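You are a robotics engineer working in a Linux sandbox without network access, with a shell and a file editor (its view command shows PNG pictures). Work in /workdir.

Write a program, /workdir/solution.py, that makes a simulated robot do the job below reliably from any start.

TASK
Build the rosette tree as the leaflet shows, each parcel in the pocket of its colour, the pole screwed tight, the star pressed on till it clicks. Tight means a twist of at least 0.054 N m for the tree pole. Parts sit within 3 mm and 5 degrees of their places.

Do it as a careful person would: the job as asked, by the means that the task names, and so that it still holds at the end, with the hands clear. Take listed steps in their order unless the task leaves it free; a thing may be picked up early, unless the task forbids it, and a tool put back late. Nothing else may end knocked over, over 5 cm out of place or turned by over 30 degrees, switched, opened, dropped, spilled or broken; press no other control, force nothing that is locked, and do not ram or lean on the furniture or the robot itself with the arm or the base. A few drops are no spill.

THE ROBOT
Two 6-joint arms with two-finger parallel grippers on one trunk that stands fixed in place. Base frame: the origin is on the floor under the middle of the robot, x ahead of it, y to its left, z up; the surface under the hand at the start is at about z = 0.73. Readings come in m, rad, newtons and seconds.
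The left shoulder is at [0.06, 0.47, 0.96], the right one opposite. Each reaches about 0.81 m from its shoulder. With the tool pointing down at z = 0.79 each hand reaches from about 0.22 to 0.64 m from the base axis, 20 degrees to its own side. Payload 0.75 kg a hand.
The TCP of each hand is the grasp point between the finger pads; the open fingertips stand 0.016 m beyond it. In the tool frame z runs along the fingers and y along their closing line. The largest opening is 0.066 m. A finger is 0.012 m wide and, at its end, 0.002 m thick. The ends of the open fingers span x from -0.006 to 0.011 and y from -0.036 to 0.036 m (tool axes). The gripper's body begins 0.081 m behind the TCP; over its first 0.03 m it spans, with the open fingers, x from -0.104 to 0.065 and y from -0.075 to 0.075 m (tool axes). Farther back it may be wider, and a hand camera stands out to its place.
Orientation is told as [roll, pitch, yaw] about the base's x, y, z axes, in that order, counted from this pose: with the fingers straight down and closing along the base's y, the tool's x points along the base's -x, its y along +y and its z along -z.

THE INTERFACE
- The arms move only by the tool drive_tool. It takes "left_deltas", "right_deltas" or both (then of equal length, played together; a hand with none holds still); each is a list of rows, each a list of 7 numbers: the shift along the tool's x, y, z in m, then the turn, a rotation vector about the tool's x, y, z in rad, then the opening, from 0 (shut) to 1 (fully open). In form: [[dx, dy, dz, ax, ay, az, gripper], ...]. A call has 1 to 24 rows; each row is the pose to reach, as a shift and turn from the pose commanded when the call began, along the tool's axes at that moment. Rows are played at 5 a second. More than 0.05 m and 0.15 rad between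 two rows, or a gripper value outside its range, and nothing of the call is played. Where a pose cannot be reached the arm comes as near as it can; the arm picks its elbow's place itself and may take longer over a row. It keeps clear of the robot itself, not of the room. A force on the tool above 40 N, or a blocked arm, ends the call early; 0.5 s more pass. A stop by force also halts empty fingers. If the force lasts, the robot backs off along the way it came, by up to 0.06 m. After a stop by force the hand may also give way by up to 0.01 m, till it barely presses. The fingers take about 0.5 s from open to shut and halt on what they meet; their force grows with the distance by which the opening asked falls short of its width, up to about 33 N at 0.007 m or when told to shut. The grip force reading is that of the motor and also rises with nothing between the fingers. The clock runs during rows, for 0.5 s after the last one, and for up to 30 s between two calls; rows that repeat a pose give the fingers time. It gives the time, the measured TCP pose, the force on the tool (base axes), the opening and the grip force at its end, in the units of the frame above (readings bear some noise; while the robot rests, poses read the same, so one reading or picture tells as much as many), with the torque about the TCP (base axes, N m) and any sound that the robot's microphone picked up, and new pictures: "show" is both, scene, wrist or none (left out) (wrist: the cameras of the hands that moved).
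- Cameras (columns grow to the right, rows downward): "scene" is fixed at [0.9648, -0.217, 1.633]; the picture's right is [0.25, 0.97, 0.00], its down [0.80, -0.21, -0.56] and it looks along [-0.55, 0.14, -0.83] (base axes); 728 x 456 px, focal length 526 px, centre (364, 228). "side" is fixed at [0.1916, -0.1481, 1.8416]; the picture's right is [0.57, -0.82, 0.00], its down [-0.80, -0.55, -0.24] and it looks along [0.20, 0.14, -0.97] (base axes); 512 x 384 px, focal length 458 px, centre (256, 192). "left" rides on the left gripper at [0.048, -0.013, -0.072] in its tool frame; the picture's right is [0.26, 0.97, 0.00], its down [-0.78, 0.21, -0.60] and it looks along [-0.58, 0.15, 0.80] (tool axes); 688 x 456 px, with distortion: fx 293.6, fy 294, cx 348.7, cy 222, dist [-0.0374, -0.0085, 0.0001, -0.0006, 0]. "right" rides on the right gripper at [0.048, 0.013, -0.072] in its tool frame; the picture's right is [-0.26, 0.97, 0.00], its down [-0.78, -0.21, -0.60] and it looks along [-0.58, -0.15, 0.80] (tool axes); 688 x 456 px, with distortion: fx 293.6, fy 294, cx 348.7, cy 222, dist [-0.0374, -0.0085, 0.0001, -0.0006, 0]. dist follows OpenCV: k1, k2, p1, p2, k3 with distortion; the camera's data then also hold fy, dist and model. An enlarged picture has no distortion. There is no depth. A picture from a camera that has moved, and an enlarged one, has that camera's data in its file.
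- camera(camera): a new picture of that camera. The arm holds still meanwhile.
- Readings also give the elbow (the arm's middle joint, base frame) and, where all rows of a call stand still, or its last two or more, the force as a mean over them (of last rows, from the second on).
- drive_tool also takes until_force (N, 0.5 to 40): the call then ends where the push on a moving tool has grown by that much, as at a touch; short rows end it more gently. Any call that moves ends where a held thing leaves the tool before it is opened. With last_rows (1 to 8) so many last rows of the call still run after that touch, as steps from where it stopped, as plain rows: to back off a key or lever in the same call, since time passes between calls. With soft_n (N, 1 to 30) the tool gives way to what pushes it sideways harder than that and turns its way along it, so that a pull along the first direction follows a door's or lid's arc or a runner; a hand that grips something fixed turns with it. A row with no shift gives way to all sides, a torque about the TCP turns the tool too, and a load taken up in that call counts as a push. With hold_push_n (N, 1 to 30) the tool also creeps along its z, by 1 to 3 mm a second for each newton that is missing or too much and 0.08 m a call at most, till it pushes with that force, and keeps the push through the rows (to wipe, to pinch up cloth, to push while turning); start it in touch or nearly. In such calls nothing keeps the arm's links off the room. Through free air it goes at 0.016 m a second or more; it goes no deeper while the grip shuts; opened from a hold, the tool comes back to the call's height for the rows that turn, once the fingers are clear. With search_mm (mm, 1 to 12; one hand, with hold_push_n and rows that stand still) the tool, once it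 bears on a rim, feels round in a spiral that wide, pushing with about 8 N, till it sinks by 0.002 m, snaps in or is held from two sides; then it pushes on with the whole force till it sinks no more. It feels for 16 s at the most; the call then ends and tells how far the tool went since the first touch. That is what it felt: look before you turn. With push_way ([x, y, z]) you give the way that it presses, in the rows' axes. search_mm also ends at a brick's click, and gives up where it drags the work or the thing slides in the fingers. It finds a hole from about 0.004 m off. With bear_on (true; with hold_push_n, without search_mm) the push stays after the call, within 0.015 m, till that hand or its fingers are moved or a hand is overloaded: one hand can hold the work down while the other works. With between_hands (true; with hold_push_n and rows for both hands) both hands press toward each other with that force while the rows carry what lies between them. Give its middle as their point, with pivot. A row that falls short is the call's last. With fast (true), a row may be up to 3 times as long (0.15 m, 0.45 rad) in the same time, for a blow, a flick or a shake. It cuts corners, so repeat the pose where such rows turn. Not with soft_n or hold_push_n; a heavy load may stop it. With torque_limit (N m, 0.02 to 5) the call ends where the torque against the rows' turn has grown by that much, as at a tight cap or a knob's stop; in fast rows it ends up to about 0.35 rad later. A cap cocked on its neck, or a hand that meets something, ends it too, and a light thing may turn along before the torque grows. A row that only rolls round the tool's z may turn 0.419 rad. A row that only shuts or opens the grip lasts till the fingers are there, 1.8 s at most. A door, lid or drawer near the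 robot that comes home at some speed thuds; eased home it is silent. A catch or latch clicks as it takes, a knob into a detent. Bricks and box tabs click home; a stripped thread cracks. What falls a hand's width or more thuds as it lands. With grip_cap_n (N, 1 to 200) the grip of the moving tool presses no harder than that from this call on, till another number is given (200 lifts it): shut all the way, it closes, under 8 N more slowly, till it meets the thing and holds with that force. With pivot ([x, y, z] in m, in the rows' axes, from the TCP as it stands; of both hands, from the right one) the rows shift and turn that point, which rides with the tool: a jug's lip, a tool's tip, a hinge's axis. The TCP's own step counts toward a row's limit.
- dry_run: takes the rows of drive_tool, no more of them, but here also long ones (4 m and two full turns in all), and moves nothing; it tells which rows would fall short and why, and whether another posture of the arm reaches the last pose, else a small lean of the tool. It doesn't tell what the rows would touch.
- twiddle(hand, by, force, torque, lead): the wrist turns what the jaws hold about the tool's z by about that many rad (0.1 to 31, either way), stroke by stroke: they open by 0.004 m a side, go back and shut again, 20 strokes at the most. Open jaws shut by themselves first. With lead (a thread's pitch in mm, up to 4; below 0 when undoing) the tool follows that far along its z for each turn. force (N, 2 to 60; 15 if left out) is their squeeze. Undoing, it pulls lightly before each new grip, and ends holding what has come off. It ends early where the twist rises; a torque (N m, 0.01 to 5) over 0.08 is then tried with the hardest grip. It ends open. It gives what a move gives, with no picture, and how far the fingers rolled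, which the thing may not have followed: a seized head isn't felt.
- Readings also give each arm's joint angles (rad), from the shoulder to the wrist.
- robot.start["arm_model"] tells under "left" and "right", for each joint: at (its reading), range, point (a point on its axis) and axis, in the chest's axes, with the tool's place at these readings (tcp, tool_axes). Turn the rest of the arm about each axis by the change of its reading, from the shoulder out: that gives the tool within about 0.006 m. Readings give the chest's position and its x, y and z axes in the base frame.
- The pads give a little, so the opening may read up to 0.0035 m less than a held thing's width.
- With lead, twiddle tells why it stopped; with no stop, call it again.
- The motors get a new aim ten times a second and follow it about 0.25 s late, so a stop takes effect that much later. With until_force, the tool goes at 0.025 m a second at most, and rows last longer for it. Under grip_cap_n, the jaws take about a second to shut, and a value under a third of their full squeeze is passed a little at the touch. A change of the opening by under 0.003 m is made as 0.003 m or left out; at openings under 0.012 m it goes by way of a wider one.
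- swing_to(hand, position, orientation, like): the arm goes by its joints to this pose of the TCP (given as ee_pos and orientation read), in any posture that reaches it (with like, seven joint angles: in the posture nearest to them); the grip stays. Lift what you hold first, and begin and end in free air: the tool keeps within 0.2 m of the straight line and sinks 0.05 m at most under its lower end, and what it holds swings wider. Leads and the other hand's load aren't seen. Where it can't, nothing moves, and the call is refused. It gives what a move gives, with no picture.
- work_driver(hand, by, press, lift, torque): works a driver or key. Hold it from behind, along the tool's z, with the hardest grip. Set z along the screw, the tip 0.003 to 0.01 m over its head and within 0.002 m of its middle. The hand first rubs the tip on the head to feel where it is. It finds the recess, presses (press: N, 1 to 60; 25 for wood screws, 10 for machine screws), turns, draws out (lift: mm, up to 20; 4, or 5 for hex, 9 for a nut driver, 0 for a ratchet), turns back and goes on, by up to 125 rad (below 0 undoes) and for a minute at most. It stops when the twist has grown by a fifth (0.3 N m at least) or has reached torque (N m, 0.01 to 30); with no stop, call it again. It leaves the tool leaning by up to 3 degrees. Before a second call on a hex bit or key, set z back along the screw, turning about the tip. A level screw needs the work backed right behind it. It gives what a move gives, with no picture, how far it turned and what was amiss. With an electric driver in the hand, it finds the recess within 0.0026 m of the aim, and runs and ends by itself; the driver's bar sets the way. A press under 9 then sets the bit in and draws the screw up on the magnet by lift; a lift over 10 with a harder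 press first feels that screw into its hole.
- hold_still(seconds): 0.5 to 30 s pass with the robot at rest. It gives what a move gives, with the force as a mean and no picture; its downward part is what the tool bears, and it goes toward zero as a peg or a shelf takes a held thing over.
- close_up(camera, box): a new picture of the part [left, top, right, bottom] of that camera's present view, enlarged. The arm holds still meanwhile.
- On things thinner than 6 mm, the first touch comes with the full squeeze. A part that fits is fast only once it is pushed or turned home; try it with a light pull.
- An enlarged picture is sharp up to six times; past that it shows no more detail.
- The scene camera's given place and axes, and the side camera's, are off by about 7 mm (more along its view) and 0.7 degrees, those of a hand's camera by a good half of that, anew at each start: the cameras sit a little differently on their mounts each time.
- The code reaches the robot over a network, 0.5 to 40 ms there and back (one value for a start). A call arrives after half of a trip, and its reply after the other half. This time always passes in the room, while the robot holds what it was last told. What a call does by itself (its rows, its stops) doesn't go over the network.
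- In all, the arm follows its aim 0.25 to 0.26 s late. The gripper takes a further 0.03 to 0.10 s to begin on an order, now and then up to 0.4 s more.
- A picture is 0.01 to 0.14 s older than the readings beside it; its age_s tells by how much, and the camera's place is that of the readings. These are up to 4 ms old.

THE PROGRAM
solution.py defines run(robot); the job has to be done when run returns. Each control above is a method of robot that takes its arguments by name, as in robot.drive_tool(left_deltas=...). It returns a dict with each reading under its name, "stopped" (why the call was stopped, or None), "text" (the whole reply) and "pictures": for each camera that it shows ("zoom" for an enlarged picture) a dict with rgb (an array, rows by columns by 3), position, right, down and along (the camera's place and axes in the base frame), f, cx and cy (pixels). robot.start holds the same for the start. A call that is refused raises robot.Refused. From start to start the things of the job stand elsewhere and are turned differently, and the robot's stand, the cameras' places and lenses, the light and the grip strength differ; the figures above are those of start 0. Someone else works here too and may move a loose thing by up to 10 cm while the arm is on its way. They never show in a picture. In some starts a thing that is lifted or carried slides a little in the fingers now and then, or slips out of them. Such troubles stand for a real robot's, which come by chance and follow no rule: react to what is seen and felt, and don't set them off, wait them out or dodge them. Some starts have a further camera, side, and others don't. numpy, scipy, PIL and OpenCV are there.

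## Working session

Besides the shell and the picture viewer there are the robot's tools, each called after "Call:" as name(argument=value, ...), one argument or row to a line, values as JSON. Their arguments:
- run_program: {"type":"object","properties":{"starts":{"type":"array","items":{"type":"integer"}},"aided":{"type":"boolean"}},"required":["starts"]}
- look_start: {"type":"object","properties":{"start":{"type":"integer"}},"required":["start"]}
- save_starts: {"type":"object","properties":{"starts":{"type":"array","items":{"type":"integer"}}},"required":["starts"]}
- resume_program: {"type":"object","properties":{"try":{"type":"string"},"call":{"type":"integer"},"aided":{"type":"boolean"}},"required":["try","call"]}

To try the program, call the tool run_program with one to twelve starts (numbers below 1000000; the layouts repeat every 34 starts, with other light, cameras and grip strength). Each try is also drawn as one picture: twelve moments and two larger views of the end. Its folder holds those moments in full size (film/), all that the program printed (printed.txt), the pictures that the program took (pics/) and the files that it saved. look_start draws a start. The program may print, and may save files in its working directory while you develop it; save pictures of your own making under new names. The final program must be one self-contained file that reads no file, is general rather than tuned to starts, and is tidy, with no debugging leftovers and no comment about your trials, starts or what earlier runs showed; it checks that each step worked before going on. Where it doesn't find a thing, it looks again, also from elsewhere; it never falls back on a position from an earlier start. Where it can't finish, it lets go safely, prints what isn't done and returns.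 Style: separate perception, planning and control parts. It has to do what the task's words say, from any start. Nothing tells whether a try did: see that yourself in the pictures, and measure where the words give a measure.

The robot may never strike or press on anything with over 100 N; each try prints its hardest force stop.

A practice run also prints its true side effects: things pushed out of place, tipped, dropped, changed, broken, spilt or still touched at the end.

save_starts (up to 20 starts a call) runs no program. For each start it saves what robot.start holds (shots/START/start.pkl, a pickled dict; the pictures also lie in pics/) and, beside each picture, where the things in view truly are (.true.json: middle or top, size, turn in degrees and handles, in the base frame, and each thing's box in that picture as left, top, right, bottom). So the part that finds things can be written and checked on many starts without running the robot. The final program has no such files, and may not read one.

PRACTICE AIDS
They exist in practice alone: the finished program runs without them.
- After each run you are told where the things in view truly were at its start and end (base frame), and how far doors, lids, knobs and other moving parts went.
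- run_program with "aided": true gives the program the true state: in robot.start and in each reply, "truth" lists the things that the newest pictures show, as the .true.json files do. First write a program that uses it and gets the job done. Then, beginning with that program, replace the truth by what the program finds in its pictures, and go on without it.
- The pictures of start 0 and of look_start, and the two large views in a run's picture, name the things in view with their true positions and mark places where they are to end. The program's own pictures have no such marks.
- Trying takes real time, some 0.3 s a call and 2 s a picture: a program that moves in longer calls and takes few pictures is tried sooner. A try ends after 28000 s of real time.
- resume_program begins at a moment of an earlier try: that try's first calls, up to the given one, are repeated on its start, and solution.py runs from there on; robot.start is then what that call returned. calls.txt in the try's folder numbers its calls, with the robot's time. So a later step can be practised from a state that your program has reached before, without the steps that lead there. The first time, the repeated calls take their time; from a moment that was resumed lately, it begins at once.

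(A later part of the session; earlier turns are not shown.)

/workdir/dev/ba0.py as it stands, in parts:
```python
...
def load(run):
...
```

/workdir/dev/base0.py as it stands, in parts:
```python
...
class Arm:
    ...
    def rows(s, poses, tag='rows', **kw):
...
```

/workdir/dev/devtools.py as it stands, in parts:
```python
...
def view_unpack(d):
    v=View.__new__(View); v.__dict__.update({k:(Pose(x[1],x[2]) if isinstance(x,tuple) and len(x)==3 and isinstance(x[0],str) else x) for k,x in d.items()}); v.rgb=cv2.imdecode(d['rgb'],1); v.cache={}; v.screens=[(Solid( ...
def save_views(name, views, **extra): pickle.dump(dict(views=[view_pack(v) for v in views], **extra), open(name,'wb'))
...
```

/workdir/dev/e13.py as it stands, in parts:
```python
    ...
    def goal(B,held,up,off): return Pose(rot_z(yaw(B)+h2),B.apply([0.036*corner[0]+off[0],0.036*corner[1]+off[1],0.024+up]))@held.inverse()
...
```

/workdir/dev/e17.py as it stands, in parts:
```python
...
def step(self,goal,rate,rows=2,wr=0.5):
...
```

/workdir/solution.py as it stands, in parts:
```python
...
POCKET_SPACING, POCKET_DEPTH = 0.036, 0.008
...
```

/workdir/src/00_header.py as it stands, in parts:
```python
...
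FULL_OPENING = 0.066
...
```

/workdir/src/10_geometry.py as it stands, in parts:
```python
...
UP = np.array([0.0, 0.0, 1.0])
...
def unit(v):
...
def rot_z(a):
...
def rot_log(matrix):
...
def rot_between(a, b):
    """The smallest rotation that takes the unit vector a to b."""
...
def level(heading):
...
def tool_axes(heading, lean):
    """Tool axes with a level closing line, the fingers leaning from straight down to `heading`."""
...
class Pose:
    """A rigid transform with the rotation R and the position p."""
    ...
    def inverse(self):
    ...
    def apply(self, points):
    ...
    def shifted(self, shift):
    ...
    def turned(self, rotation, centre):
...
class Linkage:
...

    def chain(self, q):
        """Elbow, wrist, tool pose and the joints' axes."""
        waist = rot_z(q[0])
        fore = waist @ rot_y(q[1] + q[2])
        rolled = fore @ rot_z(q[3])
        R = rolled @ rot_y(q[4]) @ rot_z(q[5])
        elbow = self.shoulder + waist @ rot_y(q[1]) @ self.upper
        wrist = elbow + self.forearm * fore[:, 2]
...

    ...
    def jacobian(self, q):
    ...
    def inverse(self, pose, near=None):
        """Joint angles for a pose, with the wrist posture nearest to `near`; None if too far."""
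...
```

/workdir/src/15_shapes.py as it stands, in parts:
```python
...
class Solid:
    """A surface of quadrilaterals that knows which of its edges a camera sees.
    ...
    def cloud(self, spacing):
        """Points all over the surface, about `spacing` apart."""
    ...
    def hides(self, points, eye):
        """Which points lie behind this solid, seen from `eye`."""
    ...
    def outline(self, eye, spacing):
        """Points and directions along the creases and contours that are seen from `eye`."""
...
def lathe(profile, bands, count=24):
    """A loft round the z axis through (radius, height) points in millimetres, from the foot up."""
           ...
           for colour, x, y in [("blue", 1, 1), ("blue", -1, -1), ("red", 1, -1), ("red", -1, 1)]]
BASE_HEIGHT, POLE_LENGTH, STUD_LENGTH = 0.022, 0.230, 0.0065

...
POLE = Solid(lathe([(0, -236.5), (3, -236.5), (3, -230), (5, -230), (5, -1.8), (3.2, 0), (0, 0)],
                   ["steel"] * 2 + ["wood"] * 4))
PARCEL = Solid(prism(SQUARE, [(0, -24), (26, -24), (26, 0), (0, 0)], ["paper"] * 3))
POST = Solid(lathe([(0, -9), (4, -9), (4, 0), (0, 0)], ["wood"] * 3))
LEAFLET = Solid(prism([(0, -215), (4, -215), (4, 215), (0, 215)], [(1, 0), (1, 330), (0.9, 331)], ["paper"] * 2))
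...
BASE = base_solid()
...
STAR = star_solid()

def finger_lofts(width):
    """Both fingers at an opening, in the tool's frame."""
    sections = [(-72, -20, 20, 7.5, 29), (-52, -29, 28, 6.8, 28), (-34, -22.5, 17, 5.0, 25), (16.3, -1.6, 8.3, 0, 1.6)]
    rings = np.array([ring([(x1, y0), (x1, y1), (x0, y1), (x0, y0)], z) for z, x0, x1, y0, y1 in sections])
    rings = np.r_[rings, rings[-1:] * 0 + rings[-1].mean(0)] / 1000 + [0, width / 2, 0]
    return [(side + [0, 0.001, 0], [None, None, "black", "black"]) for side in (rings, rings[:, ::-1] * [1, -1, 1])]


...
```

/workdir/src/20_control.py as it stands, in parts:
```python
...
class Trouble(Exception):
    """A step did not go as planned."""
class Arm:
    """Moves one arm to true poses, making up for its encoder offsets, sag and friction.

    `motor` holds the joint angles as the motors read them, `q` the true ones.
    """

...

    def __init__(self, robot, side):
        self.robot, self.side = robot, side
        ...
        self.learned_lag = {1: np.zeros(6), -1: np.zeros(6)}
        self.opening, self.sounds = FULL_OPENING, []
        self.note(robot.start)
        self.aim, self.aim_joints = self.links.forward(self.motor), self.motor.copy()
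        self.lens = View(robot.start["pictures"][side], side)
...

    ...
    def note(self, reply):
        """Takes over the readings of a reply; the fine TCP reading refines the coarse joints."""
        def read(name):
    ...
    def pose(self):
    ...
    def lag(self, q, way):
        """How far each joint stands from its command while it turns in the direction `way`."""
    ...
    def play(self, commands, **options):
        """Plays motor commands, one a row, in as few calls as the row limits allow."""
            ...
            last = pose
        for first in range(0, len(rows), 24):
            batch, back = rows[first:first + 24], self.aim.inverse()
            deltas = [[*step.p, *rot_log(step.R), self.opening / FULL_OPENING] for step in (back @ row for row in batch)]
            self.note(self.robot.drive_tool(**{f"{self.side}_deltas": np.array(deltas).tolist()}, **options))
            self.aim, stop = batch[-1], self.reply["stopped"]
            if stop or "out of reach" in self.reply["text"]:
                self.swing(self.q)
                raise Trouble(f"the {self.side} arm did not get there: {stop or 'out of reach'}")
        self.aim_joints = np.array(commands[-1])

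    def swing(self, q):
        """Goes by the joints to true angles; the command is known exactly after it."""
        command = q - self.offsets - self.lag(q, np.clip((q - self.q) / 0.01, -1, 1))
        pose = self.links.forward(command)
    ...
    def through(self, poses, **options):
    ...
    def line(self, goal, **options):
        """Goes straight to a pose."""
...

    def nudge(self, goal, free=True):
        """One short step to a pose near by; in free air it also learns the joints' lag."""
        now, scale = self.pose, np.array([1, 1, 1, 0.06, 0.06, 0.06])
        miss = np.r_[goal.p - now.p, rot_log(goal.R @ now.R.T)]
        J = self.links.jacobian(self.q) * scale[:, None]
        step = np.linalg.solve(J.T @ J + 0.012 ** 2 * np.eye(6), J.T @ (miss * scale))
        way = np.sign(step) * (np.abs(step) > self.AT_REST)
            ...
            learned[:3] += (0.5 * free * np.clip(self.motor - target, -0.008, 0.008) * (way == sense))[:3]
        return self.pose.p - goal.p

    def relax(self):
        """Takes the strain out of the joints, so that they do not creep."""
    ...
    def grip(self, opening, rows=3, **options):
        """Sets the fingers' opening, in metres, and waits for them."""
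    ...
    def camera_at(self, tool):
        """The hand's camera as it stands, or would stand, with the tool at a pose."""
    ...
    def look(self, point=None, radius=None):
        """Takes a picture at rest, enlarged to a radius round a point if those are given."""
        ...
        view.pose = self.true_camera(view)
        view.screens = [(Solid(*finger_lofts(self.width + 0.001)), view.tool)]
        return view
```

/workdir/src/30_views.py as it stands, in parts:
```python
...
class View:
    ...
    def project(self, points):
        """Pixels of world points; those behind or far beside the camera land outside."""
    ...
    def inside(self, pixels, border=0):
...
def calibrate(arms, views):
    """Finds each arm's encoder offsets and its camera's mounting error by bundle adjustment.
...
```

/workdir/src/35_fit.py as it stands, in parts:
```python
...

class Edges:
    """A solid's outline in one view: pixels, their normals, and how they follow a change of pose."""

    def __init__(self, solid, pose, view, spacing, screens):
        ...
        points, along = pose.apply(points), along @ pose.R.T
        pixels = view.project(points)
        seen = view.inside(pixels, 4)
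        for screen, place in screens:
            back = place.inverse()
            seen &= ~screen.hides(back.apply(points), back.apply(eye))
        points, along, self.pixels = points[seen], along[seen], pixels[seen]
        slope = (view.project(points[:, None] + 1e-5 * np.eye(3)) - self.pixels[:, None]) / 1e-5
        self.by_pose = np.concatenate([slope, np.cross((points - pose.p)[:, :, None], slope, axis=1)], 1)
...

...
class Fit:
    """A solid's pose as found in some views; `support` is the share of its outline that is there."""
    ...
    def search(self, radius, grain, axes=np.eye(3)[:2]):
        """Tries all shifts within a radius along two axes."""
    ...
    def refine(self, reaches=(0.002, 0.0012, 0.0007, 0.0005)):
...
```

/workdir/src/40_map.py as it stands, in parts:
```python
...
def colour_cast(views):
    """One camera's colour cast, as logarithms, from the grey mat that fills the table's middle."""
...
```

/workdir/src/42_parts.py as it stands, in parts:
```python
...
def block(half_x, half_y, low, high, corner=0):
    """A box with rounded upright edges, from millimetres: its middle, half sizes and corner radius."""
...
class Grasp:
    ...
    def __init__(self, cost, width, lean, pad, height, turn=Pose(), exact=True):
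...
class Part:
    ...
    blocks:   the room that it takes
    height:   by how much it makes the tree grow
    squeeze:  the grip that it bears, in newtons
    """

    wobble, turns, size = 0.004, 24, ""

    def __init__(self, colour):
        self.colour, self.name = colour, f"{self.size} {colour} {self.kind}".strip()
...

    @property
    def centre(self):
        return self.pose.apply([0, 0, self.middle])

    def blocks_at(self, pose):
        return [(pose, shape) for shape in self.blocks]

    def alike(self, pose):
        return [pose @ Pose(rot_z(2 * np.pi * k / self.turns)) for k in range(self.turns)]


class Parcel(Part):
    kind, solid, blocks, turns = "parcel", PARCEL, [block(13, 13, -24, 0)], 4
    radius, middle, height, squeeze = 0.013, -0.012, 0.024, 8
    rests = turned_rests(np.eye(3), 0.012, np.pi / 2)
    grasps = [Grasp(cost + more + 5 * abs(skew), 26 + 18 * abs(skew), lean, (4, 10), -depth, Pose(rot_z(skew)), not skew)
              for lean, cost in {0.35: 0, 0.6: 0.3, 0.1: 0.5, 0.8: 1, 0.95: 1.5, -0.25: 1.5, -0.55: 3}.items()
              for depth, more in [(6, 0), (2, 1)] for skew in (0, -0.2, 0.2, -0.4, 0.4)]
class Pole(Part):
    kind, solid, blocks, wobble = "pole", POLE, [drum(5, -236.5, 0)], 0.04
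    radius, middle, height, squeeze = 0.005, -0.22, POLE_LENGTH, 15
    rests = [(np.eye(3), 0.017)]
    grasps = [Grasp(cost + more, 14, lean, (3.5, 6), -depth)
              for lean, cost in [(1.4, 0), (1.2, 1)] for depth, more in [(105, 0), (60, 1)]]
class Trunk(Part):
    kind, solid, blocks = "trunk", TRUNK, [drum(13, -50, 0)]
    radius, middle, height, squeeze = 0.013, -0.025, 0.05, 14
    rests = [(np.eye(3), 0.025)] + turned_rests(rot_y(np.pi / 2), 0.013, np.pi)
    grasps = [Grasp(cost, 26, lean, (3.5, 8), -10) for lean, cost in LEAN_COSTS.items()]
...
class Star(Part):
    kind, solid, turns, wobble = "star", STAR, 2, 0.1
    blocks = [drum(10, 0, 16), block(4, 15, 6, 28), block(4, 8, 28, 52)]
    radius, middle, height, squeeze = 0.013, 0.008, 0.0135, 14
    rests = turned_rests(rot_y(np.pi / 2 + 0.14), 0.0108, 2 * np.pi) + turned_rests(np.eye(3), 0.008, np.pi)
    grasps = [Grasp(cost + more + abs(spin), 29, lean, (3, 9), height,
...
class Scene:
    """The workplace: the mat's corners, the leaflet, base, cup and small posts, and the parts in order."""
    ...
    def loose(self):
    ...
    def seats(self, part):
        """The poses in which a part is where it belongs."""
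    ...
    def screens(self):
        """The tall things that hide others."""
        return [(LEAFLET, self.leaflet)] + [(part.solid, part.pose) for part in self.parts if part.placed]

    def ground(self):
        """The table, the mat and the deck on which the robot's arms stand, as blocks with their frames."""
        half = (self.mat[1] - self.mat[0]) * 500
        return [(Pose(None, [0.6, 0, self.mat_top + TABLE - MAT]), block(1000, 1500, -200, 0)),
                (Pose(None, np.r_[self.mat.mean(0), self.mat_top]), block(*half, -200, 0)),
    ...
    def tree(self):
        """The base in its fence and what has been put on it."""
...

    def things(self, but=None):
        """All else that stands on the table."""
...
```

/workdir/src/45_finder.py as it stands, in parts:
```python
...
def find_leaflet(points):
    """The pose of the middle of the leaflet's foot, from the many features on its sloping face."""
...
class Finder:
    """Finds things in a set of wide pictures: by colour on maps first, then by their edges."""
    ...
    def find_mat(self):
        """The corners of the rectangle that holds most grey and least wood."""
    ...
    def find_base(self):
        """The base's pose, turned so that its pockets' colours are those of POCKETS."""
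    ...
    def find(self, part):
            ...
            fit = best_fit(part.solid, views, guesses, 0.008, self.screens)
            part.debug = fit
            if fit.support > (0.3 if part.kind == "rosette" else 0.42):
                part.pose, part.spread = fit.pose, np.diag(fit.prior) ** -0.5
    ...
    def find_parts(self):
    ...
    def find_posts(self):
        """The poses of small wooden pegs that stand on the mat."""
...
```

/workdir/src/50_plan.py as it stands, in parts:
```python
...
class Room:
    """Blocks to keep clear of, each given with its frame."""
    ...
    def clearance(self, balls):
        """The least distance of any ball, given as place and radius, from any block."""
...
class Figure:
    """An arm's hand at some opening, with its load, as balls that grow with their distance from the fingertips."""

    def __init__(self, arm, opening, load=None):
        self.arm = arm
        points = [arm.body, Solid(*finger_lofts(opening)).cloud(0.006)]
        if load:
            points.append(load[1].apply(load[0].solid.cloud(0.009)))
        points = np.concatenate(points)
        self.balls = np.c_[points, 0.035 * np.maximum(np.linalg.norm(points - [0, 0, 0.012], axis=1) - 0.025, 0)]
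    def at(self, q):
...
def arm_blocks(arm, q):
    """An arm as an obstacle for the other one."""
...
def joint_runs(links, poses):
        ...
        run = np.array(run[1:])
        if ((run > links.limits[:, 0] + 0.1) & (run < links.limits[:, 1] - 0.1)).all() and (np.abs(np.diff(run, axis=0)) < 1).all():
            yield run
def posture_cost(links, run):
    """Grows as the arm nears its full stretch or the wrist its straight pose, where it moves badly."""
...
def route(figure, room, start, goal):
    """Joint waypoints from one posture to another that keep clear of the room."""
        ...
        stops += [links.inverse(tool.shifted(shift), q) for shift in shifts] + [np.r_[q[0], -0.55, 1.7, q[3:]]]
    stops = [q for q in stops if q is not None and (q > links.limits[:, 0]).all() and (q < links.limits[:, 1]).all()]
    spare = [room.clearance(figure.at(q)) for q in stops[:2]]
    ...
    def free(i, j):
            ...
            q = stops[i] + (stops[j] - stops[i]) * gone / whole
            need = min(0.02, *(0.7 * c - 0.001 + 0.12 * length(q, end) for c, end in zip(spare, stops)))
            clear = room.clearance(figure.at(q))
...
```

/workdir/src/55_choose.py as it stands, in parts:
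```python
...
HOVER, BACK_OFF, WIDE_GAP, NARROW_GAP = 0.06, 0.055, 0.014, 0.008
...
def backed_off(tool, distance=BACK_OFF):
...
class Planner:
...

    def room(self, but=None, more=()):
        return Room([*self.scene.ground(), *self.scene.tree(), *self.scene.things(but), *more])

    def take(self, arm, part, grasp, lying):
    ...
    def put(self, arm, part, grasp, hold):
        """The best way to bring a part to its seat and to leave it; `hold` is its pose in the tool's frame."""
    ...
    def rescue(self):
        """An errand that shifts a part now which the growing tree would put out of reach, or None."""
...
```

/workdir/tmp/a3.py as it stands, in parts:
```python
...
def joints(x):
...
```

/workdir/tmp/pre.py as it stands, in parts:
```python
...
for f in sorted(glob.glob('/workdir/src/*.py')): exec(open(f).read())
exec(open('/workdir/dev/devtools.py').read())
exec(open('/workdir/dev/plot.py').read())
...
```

```bash
cd /workdir && python3 - <<'E'
import re
def sub(fn,a,b):
    s=open(fn).read(); assert a in s,(fn,a); open(fn,'w').write(s.replace(a,b,1))
sub('src/15_shapes.py','PARCEL = Solid(','POLE_TOP = Solid(lathe([(5, -14), (5, -1.8), (3.2, 0), (0, 0)], ["wood"] * 3))\nPARCEL = Solid(')
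sub('src/35_fit.py','''class Edges:
''','''def in_sight(view, points, screens, border=4):
    """Which points are in a picture and not behind any of the screens, each a solid with its pose."""
    seen = view.inside(view.project(points), border)
    for screen, place in screens:
        back = place.inverse()
        seen &= ~screen.hides(back.apply(points), back.apply(view.pose.p))
    return seen


class Edges:
''')
sub('src/35_fit.py','''        pixels = view.project(points)
        seen = view.inside(pixels, 4)
        for screen, place in screens:
            back = place.inverse()
            seen &= ~screen.hides(back.apply(points), back.apply(eye))
        points, along, self.pixels = points[seen], along[seen], pixels[seen]
''','''        seen = in_sight(view, points, screens)
        points, along, self.pixels = points[seen], along[seen], view.project(points[seen])
''')
sub('src/45_finder.py','            part.debug = fit\n','')
sub('src/50_plan.py','0.7 * c - 0.001 + 0.12','min(c, 0.7 * c) - 0.001 + 0.12')
sub('src/20_control.py','''        self.opening, self.sounds = FULL_OPENING, []
''','''        self.opening, self.sounds = FULL_OPENING, []
        self.part = self.hold = None
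''')
sub('src/20_control.py','''    `motor` holds the joint angles as the motors read them, `q` the true ones.
''','''    `motor` holds the joint angles as the motors read them, `q` the true ones. `part` is what the
    hand holds and `hold` that part's pose in the tool's frame.
''')
sub('src/20_control.py','''        for first in range(0, len(rows), 24):
            batch, back = rows[first:first + 24], self.aim.inverse()
            deltas = [[*step.p, *rot_log(step.R), self.opening / FULL_OPENING] for step in (back @ row for row in batch)]
            self.note(self.robot.drive_tool(**{f"{self.side}_deltas": np.array(deltas).tolist()}, **options))
            self.aim, stop = batch[-1], self.reply["stopped"]
            if stop or "out of reach" in self.reply["text"]:
                self.swing(self.q)
                raise Trouble(f"the {self.side} arm did not get there: {stop or 'out of reach'}")
        self.aim_joints = np.array(commands[-1])
''','''        for first in range(0, len(rows), 24):
            batch, back = rows[first:first + 24], self.aim.inverse()
            deltas = [[*step.p, *rot_log(step.R), self.opening / FULL_OPENING] for step in (back @ row for row in batch)]
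            self.note(self.robot.drive_tool(**{f"{self.side}_deltas": np.array(deltas).tolist()}, **options))
            self.aim, stop = batch[-1], self.reply["stopped"]
            if stop or "out of reach" in self.reply["text"]:
                self.swing(self.q)
                if "left the tool" in str(stop) and self.width > 0.005:
                    gaps = [np.abs(command - self.aim_joints).max() for command in commands]
                    return self.play(commands[np.argmin(gaps):], **options)
                raise Trouble(f"the {self.side} arm did not get there: {stop or 'out of reach'}")
        self.aim_joints = np.array(commands[-1])
''')
sub('src/20_control.py','''    def nudge(self, goal, free=True):
        """One short step to a pose near by; in free air it also learns the joints' lag."""
        now, scale = self.pose, np.array([1, 1, 1, 0.06, 0.06, 0.06])
        miss = np.r_[goal.p - now.p, rot_log(goal.R @ now.R.T)]
        J = self.links.jacobian(self.q) * scale[:, None]
''','''    def nudge(self, goal, point=np.zeros(3), free=True):
        """One short step to a pose near by; gives by how much a point of the tool's frame misses.

        In free air it also learns the joints' lag.
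        """
        now, scale = self.pose, np.array([1, 1, 1, 0.06, 0.06, 0.06])
        miss = np.r_[goal.apply(point) - now.apply(point), rot_log(goal.R @ now.R.T)]
        J = self.links.jacobian(self.q)
        J[:3] += np.cross(J[3:].T, now.R @ point).T
        J *= scale[:, None]
''')
sub('src/20_control.py','''        return self.pose.p - goal.p

''','''        return self.pose.apply(point) - goal.apply(point)

    def home_in(self, goal, point=np.zeros(3), lead=0.003 * UP, tolerance=0.0006):
        """Comes to a pose in shrinking steps from one side, until it is there within the tolerance."""
        for share in (1, 0.4, 0, 0, 0, 0, 0):
            miss = self.nudge(goal.shifted(share * lead), point)
            if not share and np.linalg.norm(miss * [1, 1, 0.6]) < tolerance:
                break

    def press(self, rest, force):
        """Bears down with a force from the motor angles at which it rests on something."""
        J = self.links.jacobian(self.q)
        way = -np.sign(J[2]) * (np.abs(J[2]) > 0.02)
        self.play([rest - self.lag(self.q, way) - force * J[2] / self.STIFFNESS] * 2)

''')
sub('src/20_control.py','''        view.screens = [(Solid(*finger_lofts(self.width + 0.001)), view.tool)]
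''','''        view.screens = [(fingers(self.width), view.tool)]
''')
sub('src/15_shapes.py','''def finger_lofts(width):
    """Both fingers at an opening, in the tool's frame."""
''','''@functools.lru_cache(64)
def fingers(width):
    """Both fingers at an opening, in the tool's frame."""
''')
sub('src/15_shapes.py','''    return [(side + [0, 0.001, 0], [None, None, "black", "black"]) for side in (rings, rings[:, ::-1] * [1, -1, 1])]''',
'''    return Solid(*[(side + [0, 0.001, 0], [None] * 4) for side in (rings, rings[:, ::-1] * [1, -1, 1])])''')
sub('src/50_plan.py','''    def __init__(self, arm, opening, load=None):
        self.arm = arm
        points = [arm.body, Solid(*finger_lofts(opening)).cloud(0.006)]
        if load:
            points.append(load[1].apply(load[0].solid.cloud(0.009)))
''','''    def __init__(self, arm, opening, loaded=False):
        self.arm = arm
        points = [arm.body, fingers(opening).cloud(0.006)]
        if loaded and arm.part:
            points.append(arm.hold.apply(arm.part.solid.cloud(0.009)))
''')
sub('dev/devtools.py','Solid(*finger_lofts(v.width))','fingers(v.width)')
sub('src/42_parts.py','''    height:   by how much it makes the tree grow
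''','''    height:   by how much it makes the tree grow
    foot:     how far its lower end lies below its frame
''')
sub('src/42_parts.py','''    def blocks_at(self, pose):
''','''    @property
    def foot(self):
        return self.solid.quads[..., 2].min()

    def blocks_at(self, pose):
''')
E
cat > src/47_gauge.py <<'E'
# =============================================================================================
# Perception: measuring things from close by
# =============================================================================================

def sight_axes(view, point):
    """The line of sight to a point, and the level and the rising direction square to it."""
    ray = unit(point - view.pose.p)
    side = unit(np.cross(UP, ray))
    return np.array([ray, side, np.cross(ray, side)])


def gauge(solid, views, pose, spread, reach, screens=()):
    """Fits a solid to close views, seeking it across the first line of sight and then along it."""
    ray, side, rise = sight_axes(views[0], pose.apply(solid.quads.mean((0, 1))))
    steep = ray[2] < -0.35
    axes = np.array([side, np.cross(side, UP) if steep else rise])
    fit = Fit(solid, views[:1], pose, spread, screens=screens).search(reach, reach / 8, axes).refine()
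    if len(views) > 1:
        fit = Fit(solid, views, fit.pose, spread, screens=screens).search(0.006, 0.0007, np.array([ray, side])).refine()
    return fit


def gauge_held(solid, view, pose, screens=()):
    """Fits a solid between the fingers. It may have slid down or tipped, but hardly come nearer."""
    ray, side, rise = sight_axes(view, view.tool.p)
    closing = view.tool.R[:, 1]
    shifts = 0.003 ** 2 * np.outer(UP, UP) + 0.0007 ** 2 * (np.eye(3) - np.outer(ray, ray)) + 0.00015 ** 2 * np.eye(3)
    turns = 0.1 ** 2 * np.outer(closing, closing) + 0.03 ** 2 * np.eye(3)
    prior = np.linalg.inv(np.block([[shifts, np.zeros((3, 3))], [np.zeros((3, 3)), turns]]))
    return Fit(solid, [view], pose, prior, screens=screens).search(0.005, 0.0006, np.array([side, UP])).refine()
E
cat > src/52_sights.py <<'E'
# =============================================================================================
# Planning: where to look from
# =============================================================================================

SURVEY = [(0.30, 0.42, 1.02, 0.0, -0.25), (0.42, 0.54, 0.98, -0.2, 0.0), (0.54, 0.42, 1.06, 0.1, 0.0),
          (0.42, 0.42, 0.98, 0.5, 0.0), (0.42, 0.30, 0.92, 1.1, 0.3), (0.35, 0.25, 0.87, 0.6, 0.2),
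          (0.23, 0.30, 0.98, 0.0, -0.3), (0.33, 0.22, 0.98, 0.2, -0.2), (0.28, 0.00, 0.93, 0.9, 0.1),
          (0.36, 0.05, 0.95, 0.1, 0.15), (0.40, 0.12, 0.90, 0.9, 0.6), (0.40, 0.20, 1.02, 0.2, 0.8),
          (0.50, 0.20, 1.07, 0.3, 0.1), (0.50, 0.10, 1.07, 0.7, 0.4), (0.58, 0.32, 1.07, 0.4, 0.15)]
PARKED = (0.25, 0.5, 1.1, 0.0, 0.3)


def posture(arm, x, outward, z, inward, lean):
    """An arm's joints for a pose that is given for either side alike."""
    side = np.sign(arm.links.shoulder[1])
    return arm.links.inverse(Pose(tool_axes(-side * inward, lean), [x, side * outward, z]))


def poses_around(tool, backs, sides, ups):
    """A tool's pose, shifted by millimetres away from where its camera looks, sideways and up."""
    side = tool.R[:, 1]
    axes = np.array([np.cross(UP, side), side, UP]) / 1000
    return [tool.shifted(np.array(shift) @ axes) for shift in itertools.product(backs, sides, ups)]


def poses_facing(point, headings):
    """Tool poses that point at a place from some way off."""
    return [backed_off(Pose(tool_axes(heading, lean), point), distance)
            for heading, lean, distance in itertools.product(headings, (0.45, 0.75, 1.0), (0.07, 0.12, 0.18))]


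def insight(arm, tool, solid, pose, screens):
    """What a picture taken at a tool pose would tell about a solid's place, as an information matrix."""
    camera = arm.camera_at(tool)
    points = pose.apply(solid.outline(pose.inverse().apply(camera.pose.p), 0.003)[0])
    screens = [*screens, (fingers(arm.width), tool)] + ([(arm.part.solid, tool @ arm.hold)] if arm.part else [])
    ray = points.mean(0) - camera.pose.p
    return in_sight(camera, points, screens, 15).mean() ** 3 * (np.eye(3) - np.outer(unit(ray), unit(ray))) / (ray @ ray)


def vantages(arm, room, tools, near, target, screens, last=None):
    """The joints for the two tool poses that together show a target, a solid with its pose, best.

    With a `last` pose from which it will be seen in any case, only one more is chosen.
    """
    figure, options = Figure(arm, arm.width, loaded=True), []
    for tool in tools:
        q = arm.links.inverse(tool, near)
        if q is not None and arm.links.within_limits(q) and posture_cost(arm.links, q[None]) < 6:
            told = insight(arm, tool, *target, screens)
            if np.trace(told) > 8 and room.clearance(figure.at(q)) > 0.01:
                options.append((told, [q]))
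    pairs = itertools.product(options, [(insight(arm, last, *target, screens), [])]) if last else itertools.combinations(options, 2)
    best = max(pairs, key=lambda pair: np.linalg.eigvalsh(pair[0][0] + pair[1][0])[0], default=None)
    if not best:
        raise Trouble(f"the {arm.side} arm finds no place to look from")
    return best[0][1] + best[1][1]
E
python3 - <<'E'
def sub(fn,a,b):
    s=open(fn).read(); assert a in s,(fn,a); open(fn,'w').write(s.replace(a,b,1))
sub('/workdir/src/10_geometry.py','''    def chain(self, q):
''','''    def within_limits(self, q):
        return bool(((q > self.limits[:, 0] + 0.1) & (q < self.limits[:, 1] - 0.1)).all())

    def chain(self, q):
''')
sub('/workdir/src/50_plan.py','''if ((run > links.limits[:, 0] + 0.1) & (run < links.limits[:, 1] - 0.1)).all() and''','''if links.within_limits(run) and''')
sub('/workdir/src/50_plan.py','''stops = [q for q in stops if q is not None and (q > links.limits[:, 0]).all() and (q < links.limits[:, 1]).all()]''','''stops = stops[:2] + [q for q in stops[2:] if q is not None and links.within_limits(q)]''')
E
sed -n 1,30p src/42_parts.py | head -5; grep -n "foot" src/42_parts.py
```

```text
# =============================================================================================
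# The parts and where they are believed to be
# =============================================================================================

def block(half_x, half_y, low, high, corner=0):
47:    foot:     how far its lower end lies below its frame
62:    def foot(self):
108:        radius, foot = 68 - 7.2 * rank, 24 - 0.6 * rank
109:        self.solid, self.blocks = rosette_solid(radius, foot), [drum(11, -15, 0), drum(radius, -foot, -11)]
110:        self.radius, self.rests = radius / 1000, [(np.eye(3), foot / 1000 + self.middle)]
156:            for foot, tilt in ways:
158:                yield (Pose(R, np.r_[xy, self.mat_top + foot + height * math.cos(tilt)] - R[:, 2] * part.middle),
```

```bash
cd /workdir && python3 - <<'E'
def sub(fn,a,b):
    s=open(fn).read(); assert a in s,(fn,a); open(fn,'w').write(s.replace(a,b,1))
sub('src/42_parts.py','''    foot:     how far its lower end lies below its frame
''','''    tip:      the point that meets its seat, or the pole, first
''')
sub('src/42_parts.py','''    def foot(self):
        return self.solid.quads[..., 2].min()
''','''    def tip(self):
        return -self.height * UP
''')
sub('src/42_parts.py','''    rests = [(np.eye(3), 0.017)]
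''','''    rests, tip = [(np.eye(3), 0.017)], -(POLE_LENGTH + STUD_LENGTH) * UP
''')
sub('src/42_parts.py','''    kind, solid, turns, wobble = "star", STAR, 2, 0.1
''','''    kind, solid, turns, wobble, tip = "star", STAR, 2, 0.1, np.zeros(3)
''')
sub('src/42_parts.py','''        return [(LEAFLET, self.leaflet)] + [(part.solid, part.pose) for part in self.parts if part.placed]
''','''        return [(LEAFLET, self.leaflet)] + [(part.solid, part.pose) for part in self.parts if part.placed]

    def others(self, but):
        """All the parts that may hide one of them."""
        return [(part.solid, part.pose) for part in self.parts if part.pose and part is not but]
''')
sub('src/42_parts.py','''    def things(self, but=None):''','''    def things(self, but=None):''')
sub('src/55_choose.py','''    def room(self, but=None, more=()):
        return Room([*self.scene.ground(), *self.scene.tree(), *self.scene.things(but), *more])
''','''    def other(self, arm):
        return next(other for other in self.arms if other is not arm)

    def room(self, arm, more=()):
        """All that an arm has to keep clear of."""
        scene, other = self.scene, self.other(arm)
        load = other.part.blocks_at(other.pose @ other.hold) if other.part else []
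        return Room([*scene.ground(), *scene.tree(), *scene.things(), *arm_blocks(other, other.q), *load, *more])
''')
E
cat > src/60_crew.py <<'E'
# =============================================================================================
# Control: getting about, looking, taking and letting go
# =============================================================================================

class Missing(Trouble):
    """A part is not where it was believed to be."""


class Crew:
    """Both arms in the scene."""

    def __init__(self, robot):
        self.arms = {side: Arm(robot, side) for side in ("left", "right")}
        self.scene = Scene()
        self.planner = Planner(self.scene, list(self.arms.values()))
        self.casts = {}

    def travel(self, arm, goal):
        """Swings to some joint angles by a free route."""
        for stop in route(Figure(arm, arm.width, loaded=True), self.planner.room(arm), arm.q, goal):
            start = arm.q
            count = int(np.abs((stop - start) * [1, 1, 1, 0.5, 0.5, 0.3]).max()) + 1
            for k in range(1, count + 1):
                arm.swing(start + (stop - start) * k / count)

    def park(self, arm):
        parked = posture(arm, *PARKED)
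        if np.abs(arm.q - parked).max() > 0.1:
            self.travel(arm, parked)

    def watch(self, arm, stops, point, radius):
        """Close pictures of a place from each of some postures."""
        views = []
        for q in stops:
            self.travel(arm, q)
            views.append(arm.look(point, radius))
        return views

    # ----- surveys

    def first_survey(self):
        """Looks the table over, calibrates the arms from the pictures and finds everything."""
        scene, views = self.scene, []
        for arm in self.arms.values():
            arm.swing(posture(arm, *PARKED))
        for arm in self.arms.values():
            for stop in SURVEY:
                arm.swing(posture(arm, *stop))
                views.append(arm.look())
            arm.swing(posture(arm, *PARKED))
        points, _ = calibrate(self.arms, views)
        self.casts = {side: colour_cast([view for view in views if view.side == side]) for side in self.arms}
        scene.leaflet = find_leaflet(points)
        finder = Finder(scene, views, self.casts, scene.screens())
        scene.mat, scene.base = finder.find_mat(), finder.find_base()
        scene.posts = finder.find_posts()
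        finder.find_parts()

    def survey(self):
        """Finds all loose parts anew."""
        views = []
        for arm in self.arms.values():
            self.park(arm)
        for arm in self.arms.values():
            arm.grip(FULL_OPENING)
            for q in (posture(arm, *stop) for stop in SURVEY):
                if self.planner.room(arm).clearance(Figure(arm, arm.width).at(q)) > 0.02:
                    self.travel(arm, q)
                    views.append(arm.look())
            self.park(arm)
        Finder(self.scene, views, self.casts, self.scene.screens()).find_parts()

    # ----- taking and letting go

    def check_lying(self, part, views, reach):
        """Brings a lying part's pose up to date from close pictures."""
        fit = gauge(part.solid, views, part.pose, part.spread, reach, self.scene.others(part))
        if fit.support < 0.4:
            raise Missing(f"the {part.name} is not where it was seen")
        part.pose = fit.pose

    def check_held(self, arm, radius=0.02):
        """Brings the held part's pose in the hand up to date; gives the picture."""
        part, pose = arm.part, arm.pose @ arm.hold
        view = arm.look(arm.pose.apply([0.004, 0, 0.012]), max(radius, part.sight))
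        fit = gauge_held(part.solid, view, arm.pose @ arm.hold, self.scene.others(part))
        if arm.width < 0.005 or fit.support < 0.35:
            raise Missing(f"the {part.name} is not in the hand")
        arm.hold = arm.pose.inverse() @ fit.pose
        return view

    def take(self, part, run):
        arm, planned = run.arm, part.pose
        grasp, way_in = part.pose.inverse() @ run.poses[-1], run.poses[0].p - run.poses[-1].p
        self.park(self.planner.other(arm))
        arm.grip(run.opening)
        tools = poses_around(run.poses[0], (0, 20, 40), (-35, 0, 35), (-20, 0, 20))
        target, seen_at = (part.solid, part.pose), (part.pose @ grasp).apply([0.004, 0, 0.012])
        stops = vantages(arm, self.planner.room(arm), tools, run.joints[0], target, self.scene.others(part), run.poses[-1])
        views = self.watch(arm, stops, seen_at, part.sight + 0.012)
        self.check_lying(part, views, 0.01)
        if planned.gap(part.pose)[0] > 0.008:
            raise Trouble(f"the {part.name} has shifted")
        self.travel(arm, arm.links.inverse((part.pose @ grasp).shifted(way_in), arm.q))
        arm.line((part.pose @ grasp).shifted(way_in / 5), pace=0.6)
        arm.nudge((part.pose @ grasp).shifted(way_in / 10))
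        self.check_lying(part, views + [arm.look(seen_at, part.sight)], 0.004)
        arm.home_in(part.pose @ grasp, lead=way_in / 20, tolerance=0.001)
        arm.relax()
        hold = arm.pose.inverse() @ part.pose
        arm.grip(run.grasp.width + 0.006, rows=2)
        arm.grip(0, rows=7, grip_cap_n=part.squeeze)
        arm.part, arm.hold, part.pose = part, part.clamped(hold), None
        arm.line(arm.pose.shifted(UP * HOVER), pace=0.6)
        self.check_held(arm)

    def let_go(self, arm, opening, way_out):
        """Opens the fingers and draws them off; gives a close picture of the part left behind."""
        part, seen_at = arm.part, arm.pose.apply([0.004, 0, 0.012])
        part.pose, arm.part = arm.pose @ arm.hold, None
        arm.relax()
        arm.grip(opening, rows=4)
        arm.line(arm.pose.shifted(way_out), pace=0.6)
        return arm.look(seen_at, part.sight + 0.01)

    def put_down(self, arm, grasp, spot):
        """Lays the held part on the mat."""
        part = arm.part
        run = self.planner.take(arm, part, grasp, spot)
        if not run:
            raise Trouble(f"the {part.name} cannot be laid down there")
        lying = run.poses[-1] @ grasp.pose.inverse()
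        self.travel(arm, run.joints[0])
        self.check_held(arm)
        tool = part.laid(lying, run.poses[-1] @ arm.hold) @ arm.hold.inverse()
        arm.line(tool.shifted(0.01 * UP), pace=0.6)
        arm.home_in(tool.shifted(0.001 * UP), tolerance=0.0015)
        self.let_go(arm, run.opening, UP * HOVER)
        part.spread = [0.006, 0.006, 0.003, part.wobble, part.wobble, 0.3]
E
cat > src/65_build.py <<'E'
# =============================================================================================
# Control: building the tree
# =============================================================================================

class Builder(Crew):
    """Puts the parts in their places."""

    def seat_parcel(self, arm, run):
        """Lowers the parcel into its pocket, looking at both before each small step."""
        scene, part = self.scene, arm.part
        pocket = scene.base.inverse() @ run.poses[3] @ arm.hold
        rim = pocket.shifted(POCKET_DEPTH * UP)

        def tool(height):
            return scene.base @ rim.shifted(height * UP) @ arm.hold.inverse()

        self.travel(arm, run.joints[0])
        self.check_held(arm)
        arm.line(tool(0.008), pace=0.6)
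        for _ in range(20):
            view = self.check_held(arm, 0.045)
            self.check_base([view], [(part.solid, arm.pose @ arm.hold)])
            tip = arm.hold.apply(part.tip)
            miss = arm.pose.apply(tip) - tool(0).apply(tip)
            if miss[2] < -0.002:
                break
            if miss[2] > 0.003 or np.linalg.norm(miss[:2]) > 0.0007:
                arm.home_in(tool(0.001), tip, 0.002 * UP, 0.0005)
            else:
                for height in (-0.001, -0.0035):
                    arm.nudge(tool(height), tip, free=False)
        else:
            raise Trouble(f"the {part.name} does not go into its pocket")
        arm.nudge(tool(0.001 - POCKET_DEPTH), tip, free=False)
        view = self.let_go(arm, run.opening, run.poses[-1].p - run.poses[-2].p)
        self.check_seated(part, view, scene.base @ pocket, [(BASE, scene.base)])

    def check_base(self, views, screens):
        scene = self.scene
        fit = gauge(BASE, views, scene.base, [0.002] * 3 + [0.004, 0.004, 0.02], 0.005, scene.others(None) + screens)
        if fit.support < 0.35:
            raise Trouble("the base is not where it was seen")
        scene.base = fit.pose

    def check_seated(self, part, view, seat, screens=()):
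        fit = gauge(part.solid, [view], seat, [0.0015, 0.0015, 0.002, 0.05, 0.05, 0.1], 0.005, [*self.scene.others(part), *screens])
        if fit.support < 0.35 or abs(fit.pose.p[2] - seat.p[2]) > 0.003:
            raise Missing(f"the {part.name} does not sit in its place")
        part.pose, part.placed = seat, True

    # ----- the pole

    def check_pole_foot(self, watcher, views):
        """Measures the base and the pole that stands in it or hangs over it; gives the pole's pose."""
        holder = self.planner.other(watcher)
        guess = self.scene.pole.pose or holder.pose @ holder.hold
        self.check_base(views, [(POLE, guess)])
        foot = guess @ Pose(None, -POLE_LENGTH * UP)
        fit = gauge(POLE_FOOT, views, foot, [0.003] * 3 + [0.03, 0.03, 0.001], 0.007, self.scene.others(self.scene.pole))
        if fit.support < 0.3:
            raise Missing("the pole's foot is not in sight")
        return fit.pose @ Pose(None, POLE_LENGTH * UP)

    def seat_pole(self, arm, run):
        """Sets the pole's stud into the base while the other hand watches, and screws it tight."""
        scene, pole, watcher = self.scene, arm.part, self.planner.other(arm)
        upright = scene.base.inverse() @ run.poses[1] @ arm.hold

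        def tool(gap):
            return scene.base @ upright.shifted(gap * UP) @ arm.hold.inverse()

        self.travel(arm, run.joints[0])
        self.check_held(arm)
        arm.line(tool(STUD_LENGTH + 0.012), pace=0.6)
        arm.relax()
        watcher.grip(FULL_OPENING)
        room = self.planner.room(watcher, [shape for q in run.joints for shape in arm_blocks(arm, q)])
        heading = math.atan2(*(scene.base.p - watcher.links.shoulder)[1::-1])
        tools = poses_facing(scene.base.p + 0.01 * UP, heading + np.linspace(-1, 1, 7))
        stops = vantages(watcher, room, tools, None, (POLE_FOOT, scene.base), scene.others(pole))
        views = self.watch(watcher, stops, scene.base.p + 0.02 * UP, 0.045)
        arm.hold = arm.pose.inverse() @ self.check_pole_foot(watcher, views)
        for attempt in range(12):
            tip = arm.hold.apply(pole.tip)
            aside = 0.0004 * math.sqrt(attempt) * level(2.4 * attempt)
            arm.home_in(tool(STUD_LENGTH + 0.0015).shifted(aside), tip, tolerance=0.0005)
            for depth in (0.0005, 0.003, 0.0055):
                arm.nudge(tool(STUD_LENGTH - depth).shifted(aside), tip, free=False)
            arm.relax()
            seen = self.check_pole_foot(watcher, [watcher.look(scene.base.p + 0.02 * UP, 0.045)])
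            gap = scene.base.inverse().apply(seen.p)[2] - POLE_LENGTH
            arm.hold = arm.pose.inverse() @ seen
            if gap < STUD_LENGTH - 0.002:
                break
            arm.line(tool(STUD_LENGTH + 0.005), pace=0.3)
        else:
            raise Trouble("the pole's stud does not go into the base")
        self.screw(arm, run, watcher)

    def screw(self, arm, run, watcher):
        """Turns the pole stroke by stroke until it sinks no further, and then some more."""
        scene, pole = self.scene, arm.part
        stroke = (len(run.poses) - 2) * 2 * np.pi / pole.turns
        first = Pose(run.poses[1].R, run.poses[1].p)
        grasp, gaps = run.grasp.pose, []

        def turn(angle, sink=0.0):
            start, count = arm.pose, int(abs(angle) / 0.1) + 1
            arm.through([start.turned(rot_z(angle * k / count), scene.base.p).shifted(-UP * sink * k / count)
                         for k in range(1, count + 1)])

        turn(-stroke, 0.001)
        pole.pose, arm.part = scene.seats(pole)[0], None
        start = run.poses[1] @ grasp.inverse()
        for count in range(40):
            arm.relax()
            arm.grip(0.024)
            seen = self.check_pole_foot(watcher, [watcher.look(scene.base.p + 0.02 * UP, 0.045)])
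            gaps.append(scene.base.inverse().apply(seen.p)[2] - POLE_LENGTH)
            recent = np.array(gaps[-int(4 / stroke) - 1:])
            if len(gaps) * stroke > 16 and recent[0] - recent[-1] < 0.0002:
                break
            turn(stroke)
            tool = Pose(rot_between(start.R[:, 2], scene.base.R[:, 2]) @ start.R, scene.seats(pole)[0].p) @ grasp
            arm.home_in(tool, lead=0 * UP, tolerance=0.001)
            arm.grip(0, rows=5, grip_cap_n=pole.squeeze)
            turn(-stroke, 0.001)
        else:
            raise Trouble("the pole does not come tight")
        arm.line(backed_off(arm.pose), pace=0.6)
        pole.pose, pole.placed = scene.seats(pole)[0], True

    # ----- what goes onto the pole

    def check_pole_top(self, arm, run):
        """Measures the pole's top with the camera of the hand that is to put something on it."""
        scene, part, pole = self.scene, arm.part, self.scene.pole
        level_with_top = run.poses[3].shifted(UP * (pole.pose.p[2] - run.poses[3].p[2]))
        clear = 1000 * part.radius + 20
        tools = poses_around(level_with_top, (0, clear / 2, clear, clear + 25), (-clear, -30, 0, 30, clear), (-18, 5, 30))
        screens = scene.others(pole)
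        stops = vantages(arm, self.planner.room(arm), tools, run.joints[0], (POLE_TOP, pole.pose), screens)
        views = []
        for q in stops:
            views += self.watch(arm, [q], pole.pose.p - 0.005 * UP, 0.018)
            views[-1].screens.append((part.solid, arm.pose @ arm.hold))
        fit = gauge(POLE_TOP, views, pole.pose, [0.003] * 3 + [0.003] * 3, 0.008, screens)
        if fit.support < 0.35:
            raise Trouble("the pole's top is not where it should be")
        pole.pose = Pose(rot_between(UP, unit(fit.pose.p - scene.base.p)), fit.pose.p)

    def thread(self, arm, run):
        """Sets the held part on the pole's top and guides it down to its seat."""
        scene, part = self.scene, arm.part
        axes = (run.poses[3] @ arm.hold).R

        def tool(depth):
            R = rot_between(axes[:, 2], scene.pole.pose.R[:, 2]) @ axes
            return Pose(R, scene.pole.pose.apply(-depth * UP - part.tip)) @ arm.hold.inverse()

        for _ in range(4):
            self.check_pole_top(arm, run)
            self.travel(arm, arm.links.inverse(tool(-0.028), arm.q))
            self.check_held(arm)
            tip, hold = arm.hold.apply(part.tip), arm.hold
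            arm.line(tool(-0.009), pace=0.6)
            arm.home_in(tool(-0.002), tip)
            for depth in (0.0005, 0.003, 0.006):
                miss = arm.nudge(tool(depth), tip, free=False)
            self.check_held(arm)
            if arm.pose.apply(arm.hold.apply(part.tip))[2] < scene.pole.pose.p[2] - 0.003:
                break
            arm.line(arm.pose.shifted(0.03 * UP), pace=0.4)
        else:
            raise Trouble(f"the {part.name} does not go onto the pole")
        seat = Pose(axes, scene.seats(part)[0].p)
        arm.line(tool(scene.pole.pose.p[2] - seat.apply(part.tip)[2] - 0.0025), pace=0.5)
        view = self.let_go(arm, run.opening, run.poses[-1].p - run.poses[-2].p)
        if part.kind == "star":
            return self.press_star(arm, part, view, seat)
        self.check_seated(part, view, seat)

    def press_star(self, arm, star, view, seat):
        """Bears on the star's shoulders, harder and harder, until it clicks."""
        star.pose = gauge(STAR, [view], seat, [0.001, 0.001, 0.003, 0.05, 0.05, 0.1], 0.005).pose
        R = arm.pose.R
        tool = Pose(R, np.r_[seat.p[:2], star.pose.p[2] + 0.0365] - R @ [0.0105 * np.sign(-R[2, 0]), 0.001, 0.004])
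        arm.line(arm.pose.shifted(0.04 * UP), pace=0.6)
        arm.grip(0.022)
        arm.line(tool.shifted(0.02 * UP), pace=0.6)
        arm.home_in(tool.shifted(0.002 * UP), lead=0.006 * UP)
        arm.nudge(tool.shifted(-0.001 * UP), free=False)
        rest = arm.motor
        for force in range(2, 36, 2):
            if any("snap" in sound or "click" in sound for sound in arm.sounds) or arm.force[2] > 32:
                break
            arm.press(rest, force)
        arm.relax()
        arm.line(arm.pose.shifted(0.025 * UP), pace=0.6)
        arm.line(backed_off(arm.pose), pace=0.6)
        if not any("snap" in sound or "click" in sound for sound in arm.sounds):
            raise Trouble("the star has not clicked")
        star.pose, star.placed = seat, True

    # ----- the job

    def run_errand(self, errand):
        part, arm, grasp = errand.part, errand.take.arm, errand.take.grasp
        self.take(part, errand.take)
        if errand.spot:
            return self.put_down(arm, grasp, errand.spot)
        run = self.planner.put(arm, part, grasp, arm.hold)
        if not run:
            raise Trouble(f"the {part.name} cannot be put in its place as it is held")
        {"parcel": self.seat_parcel, "pole": self.seat_pole}.get(part.kind, self.thread)(arm, run)

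    def prepare(self):
        self.first_survey()
        for _ in range(4):
            errand = self.planner.rescue()
            if not errand:
                break
            self.run_errand(errand)

    def build(self):
        while self.scene.loose():
            names = [part.name for part in self.scene.parts]
            wanted = names[len(names) - len(self.scene.loose())]
            errand = self.planner.errand(next(part for part in self.scene.loose() if part.name == wanted))
            if not errand:
                raise Trouble(f"no way to bring the {wanted}")
            self.run_errand(errand)
        for arm in self.arms.values():
            self.park(arm)


def run(robot):
    builder = Builder(robot)
    builder.prepare()
    builder.build()
E
python3 - <<'E'
def sub(fn,a,b):
    s=open(fn).read(); assert a in s,(fn,a); open(fn,'w').write(s.replace(a,b,1))
import os; os.chdir('/workdir')
sub('src/15_shapes.py','PARCEL = Solid(','POLE_FOOT = Solid(lathe([(0, -6.5), (3, -6.5), (3, 0), (5, 0), (5, 60)], ["steel"] * 2 + ["wood"] * 2))\nPARCEL = Solid(')
sub('src/15_shapes.py','BASE_HEIGHT, POLE_LENGTH, STUD_LENGTH = 0.022, 0.230, 0.0065','BASE_HEIGHT, POCKET_DEPTH, POLE_LENGTH, STUD_LENGTH = 0.022, 0.008, 0.230, 0.0065')
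sub('src/42_parts.py','''    squeeze:  the grip that it bears, in newtons
    """

    wobble, turns, size = 0.004, 24, ""
''','''    squeeze:  the grip that it bears, in newtons
    sight:    the radius round the fingertips that a close picture of it takes in
    """

    wobble, turns, size, sight = 0.004, 24, "", 0.02
''')
sub('src/42_parts.py','''        return [pose @ Pose(rot_z(2 * np.pi * k / self.turns)) for k in range(self.turns)]
''','''        return [pose @ Pose(rot_z(2 * np.pi * k / self.turns)) for k in range(self.turns)]

    def clamped(self, hold):
        """The pose in the tool's frame into which the closing fingers push it."""
        return hold.shifted([0, 0.001 - hold.p[1], 0]) if abs(hold.R[1, 2]) < 0.01 else hold

    def laid(self, lying, held):
        return lying
''')
sub('src/42_parts.py','''    radius, middle, height, squeeze = 0.013, -0.012, 0.024, 8
''','''    radius, middle, height, squeeze, sight = 0.013, -0.012, 0.024, 8, 0.028
''')
sub('src/42_parts.py','''    radius, middle, height, squeeze = 0.005, -0.22, POLE_LENGTH, 15
''','''    radius, middle, height, squeeze, sight = 0.005, -0.22, POLE_LENGTH, 15, 0.13
''')
sub('src/42_parts.py','''    radius, middle, height, squeeze = 0.013, -0.025, 0.05, 14
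''','''    radius, middle, height, squeeze, sight = 0.013, -0.025, 0.05, 14, 0.045
''')
sub('src/42_parts.py','''    radius, middle, height, squeeze = 0.013, 0.008, 0.0135, 14
''','''    radius, middle, height, squeeze, sight = 0.013, 0.008, 0.0135, 14, 0.042
''')
E
```

```text
(no output)
```

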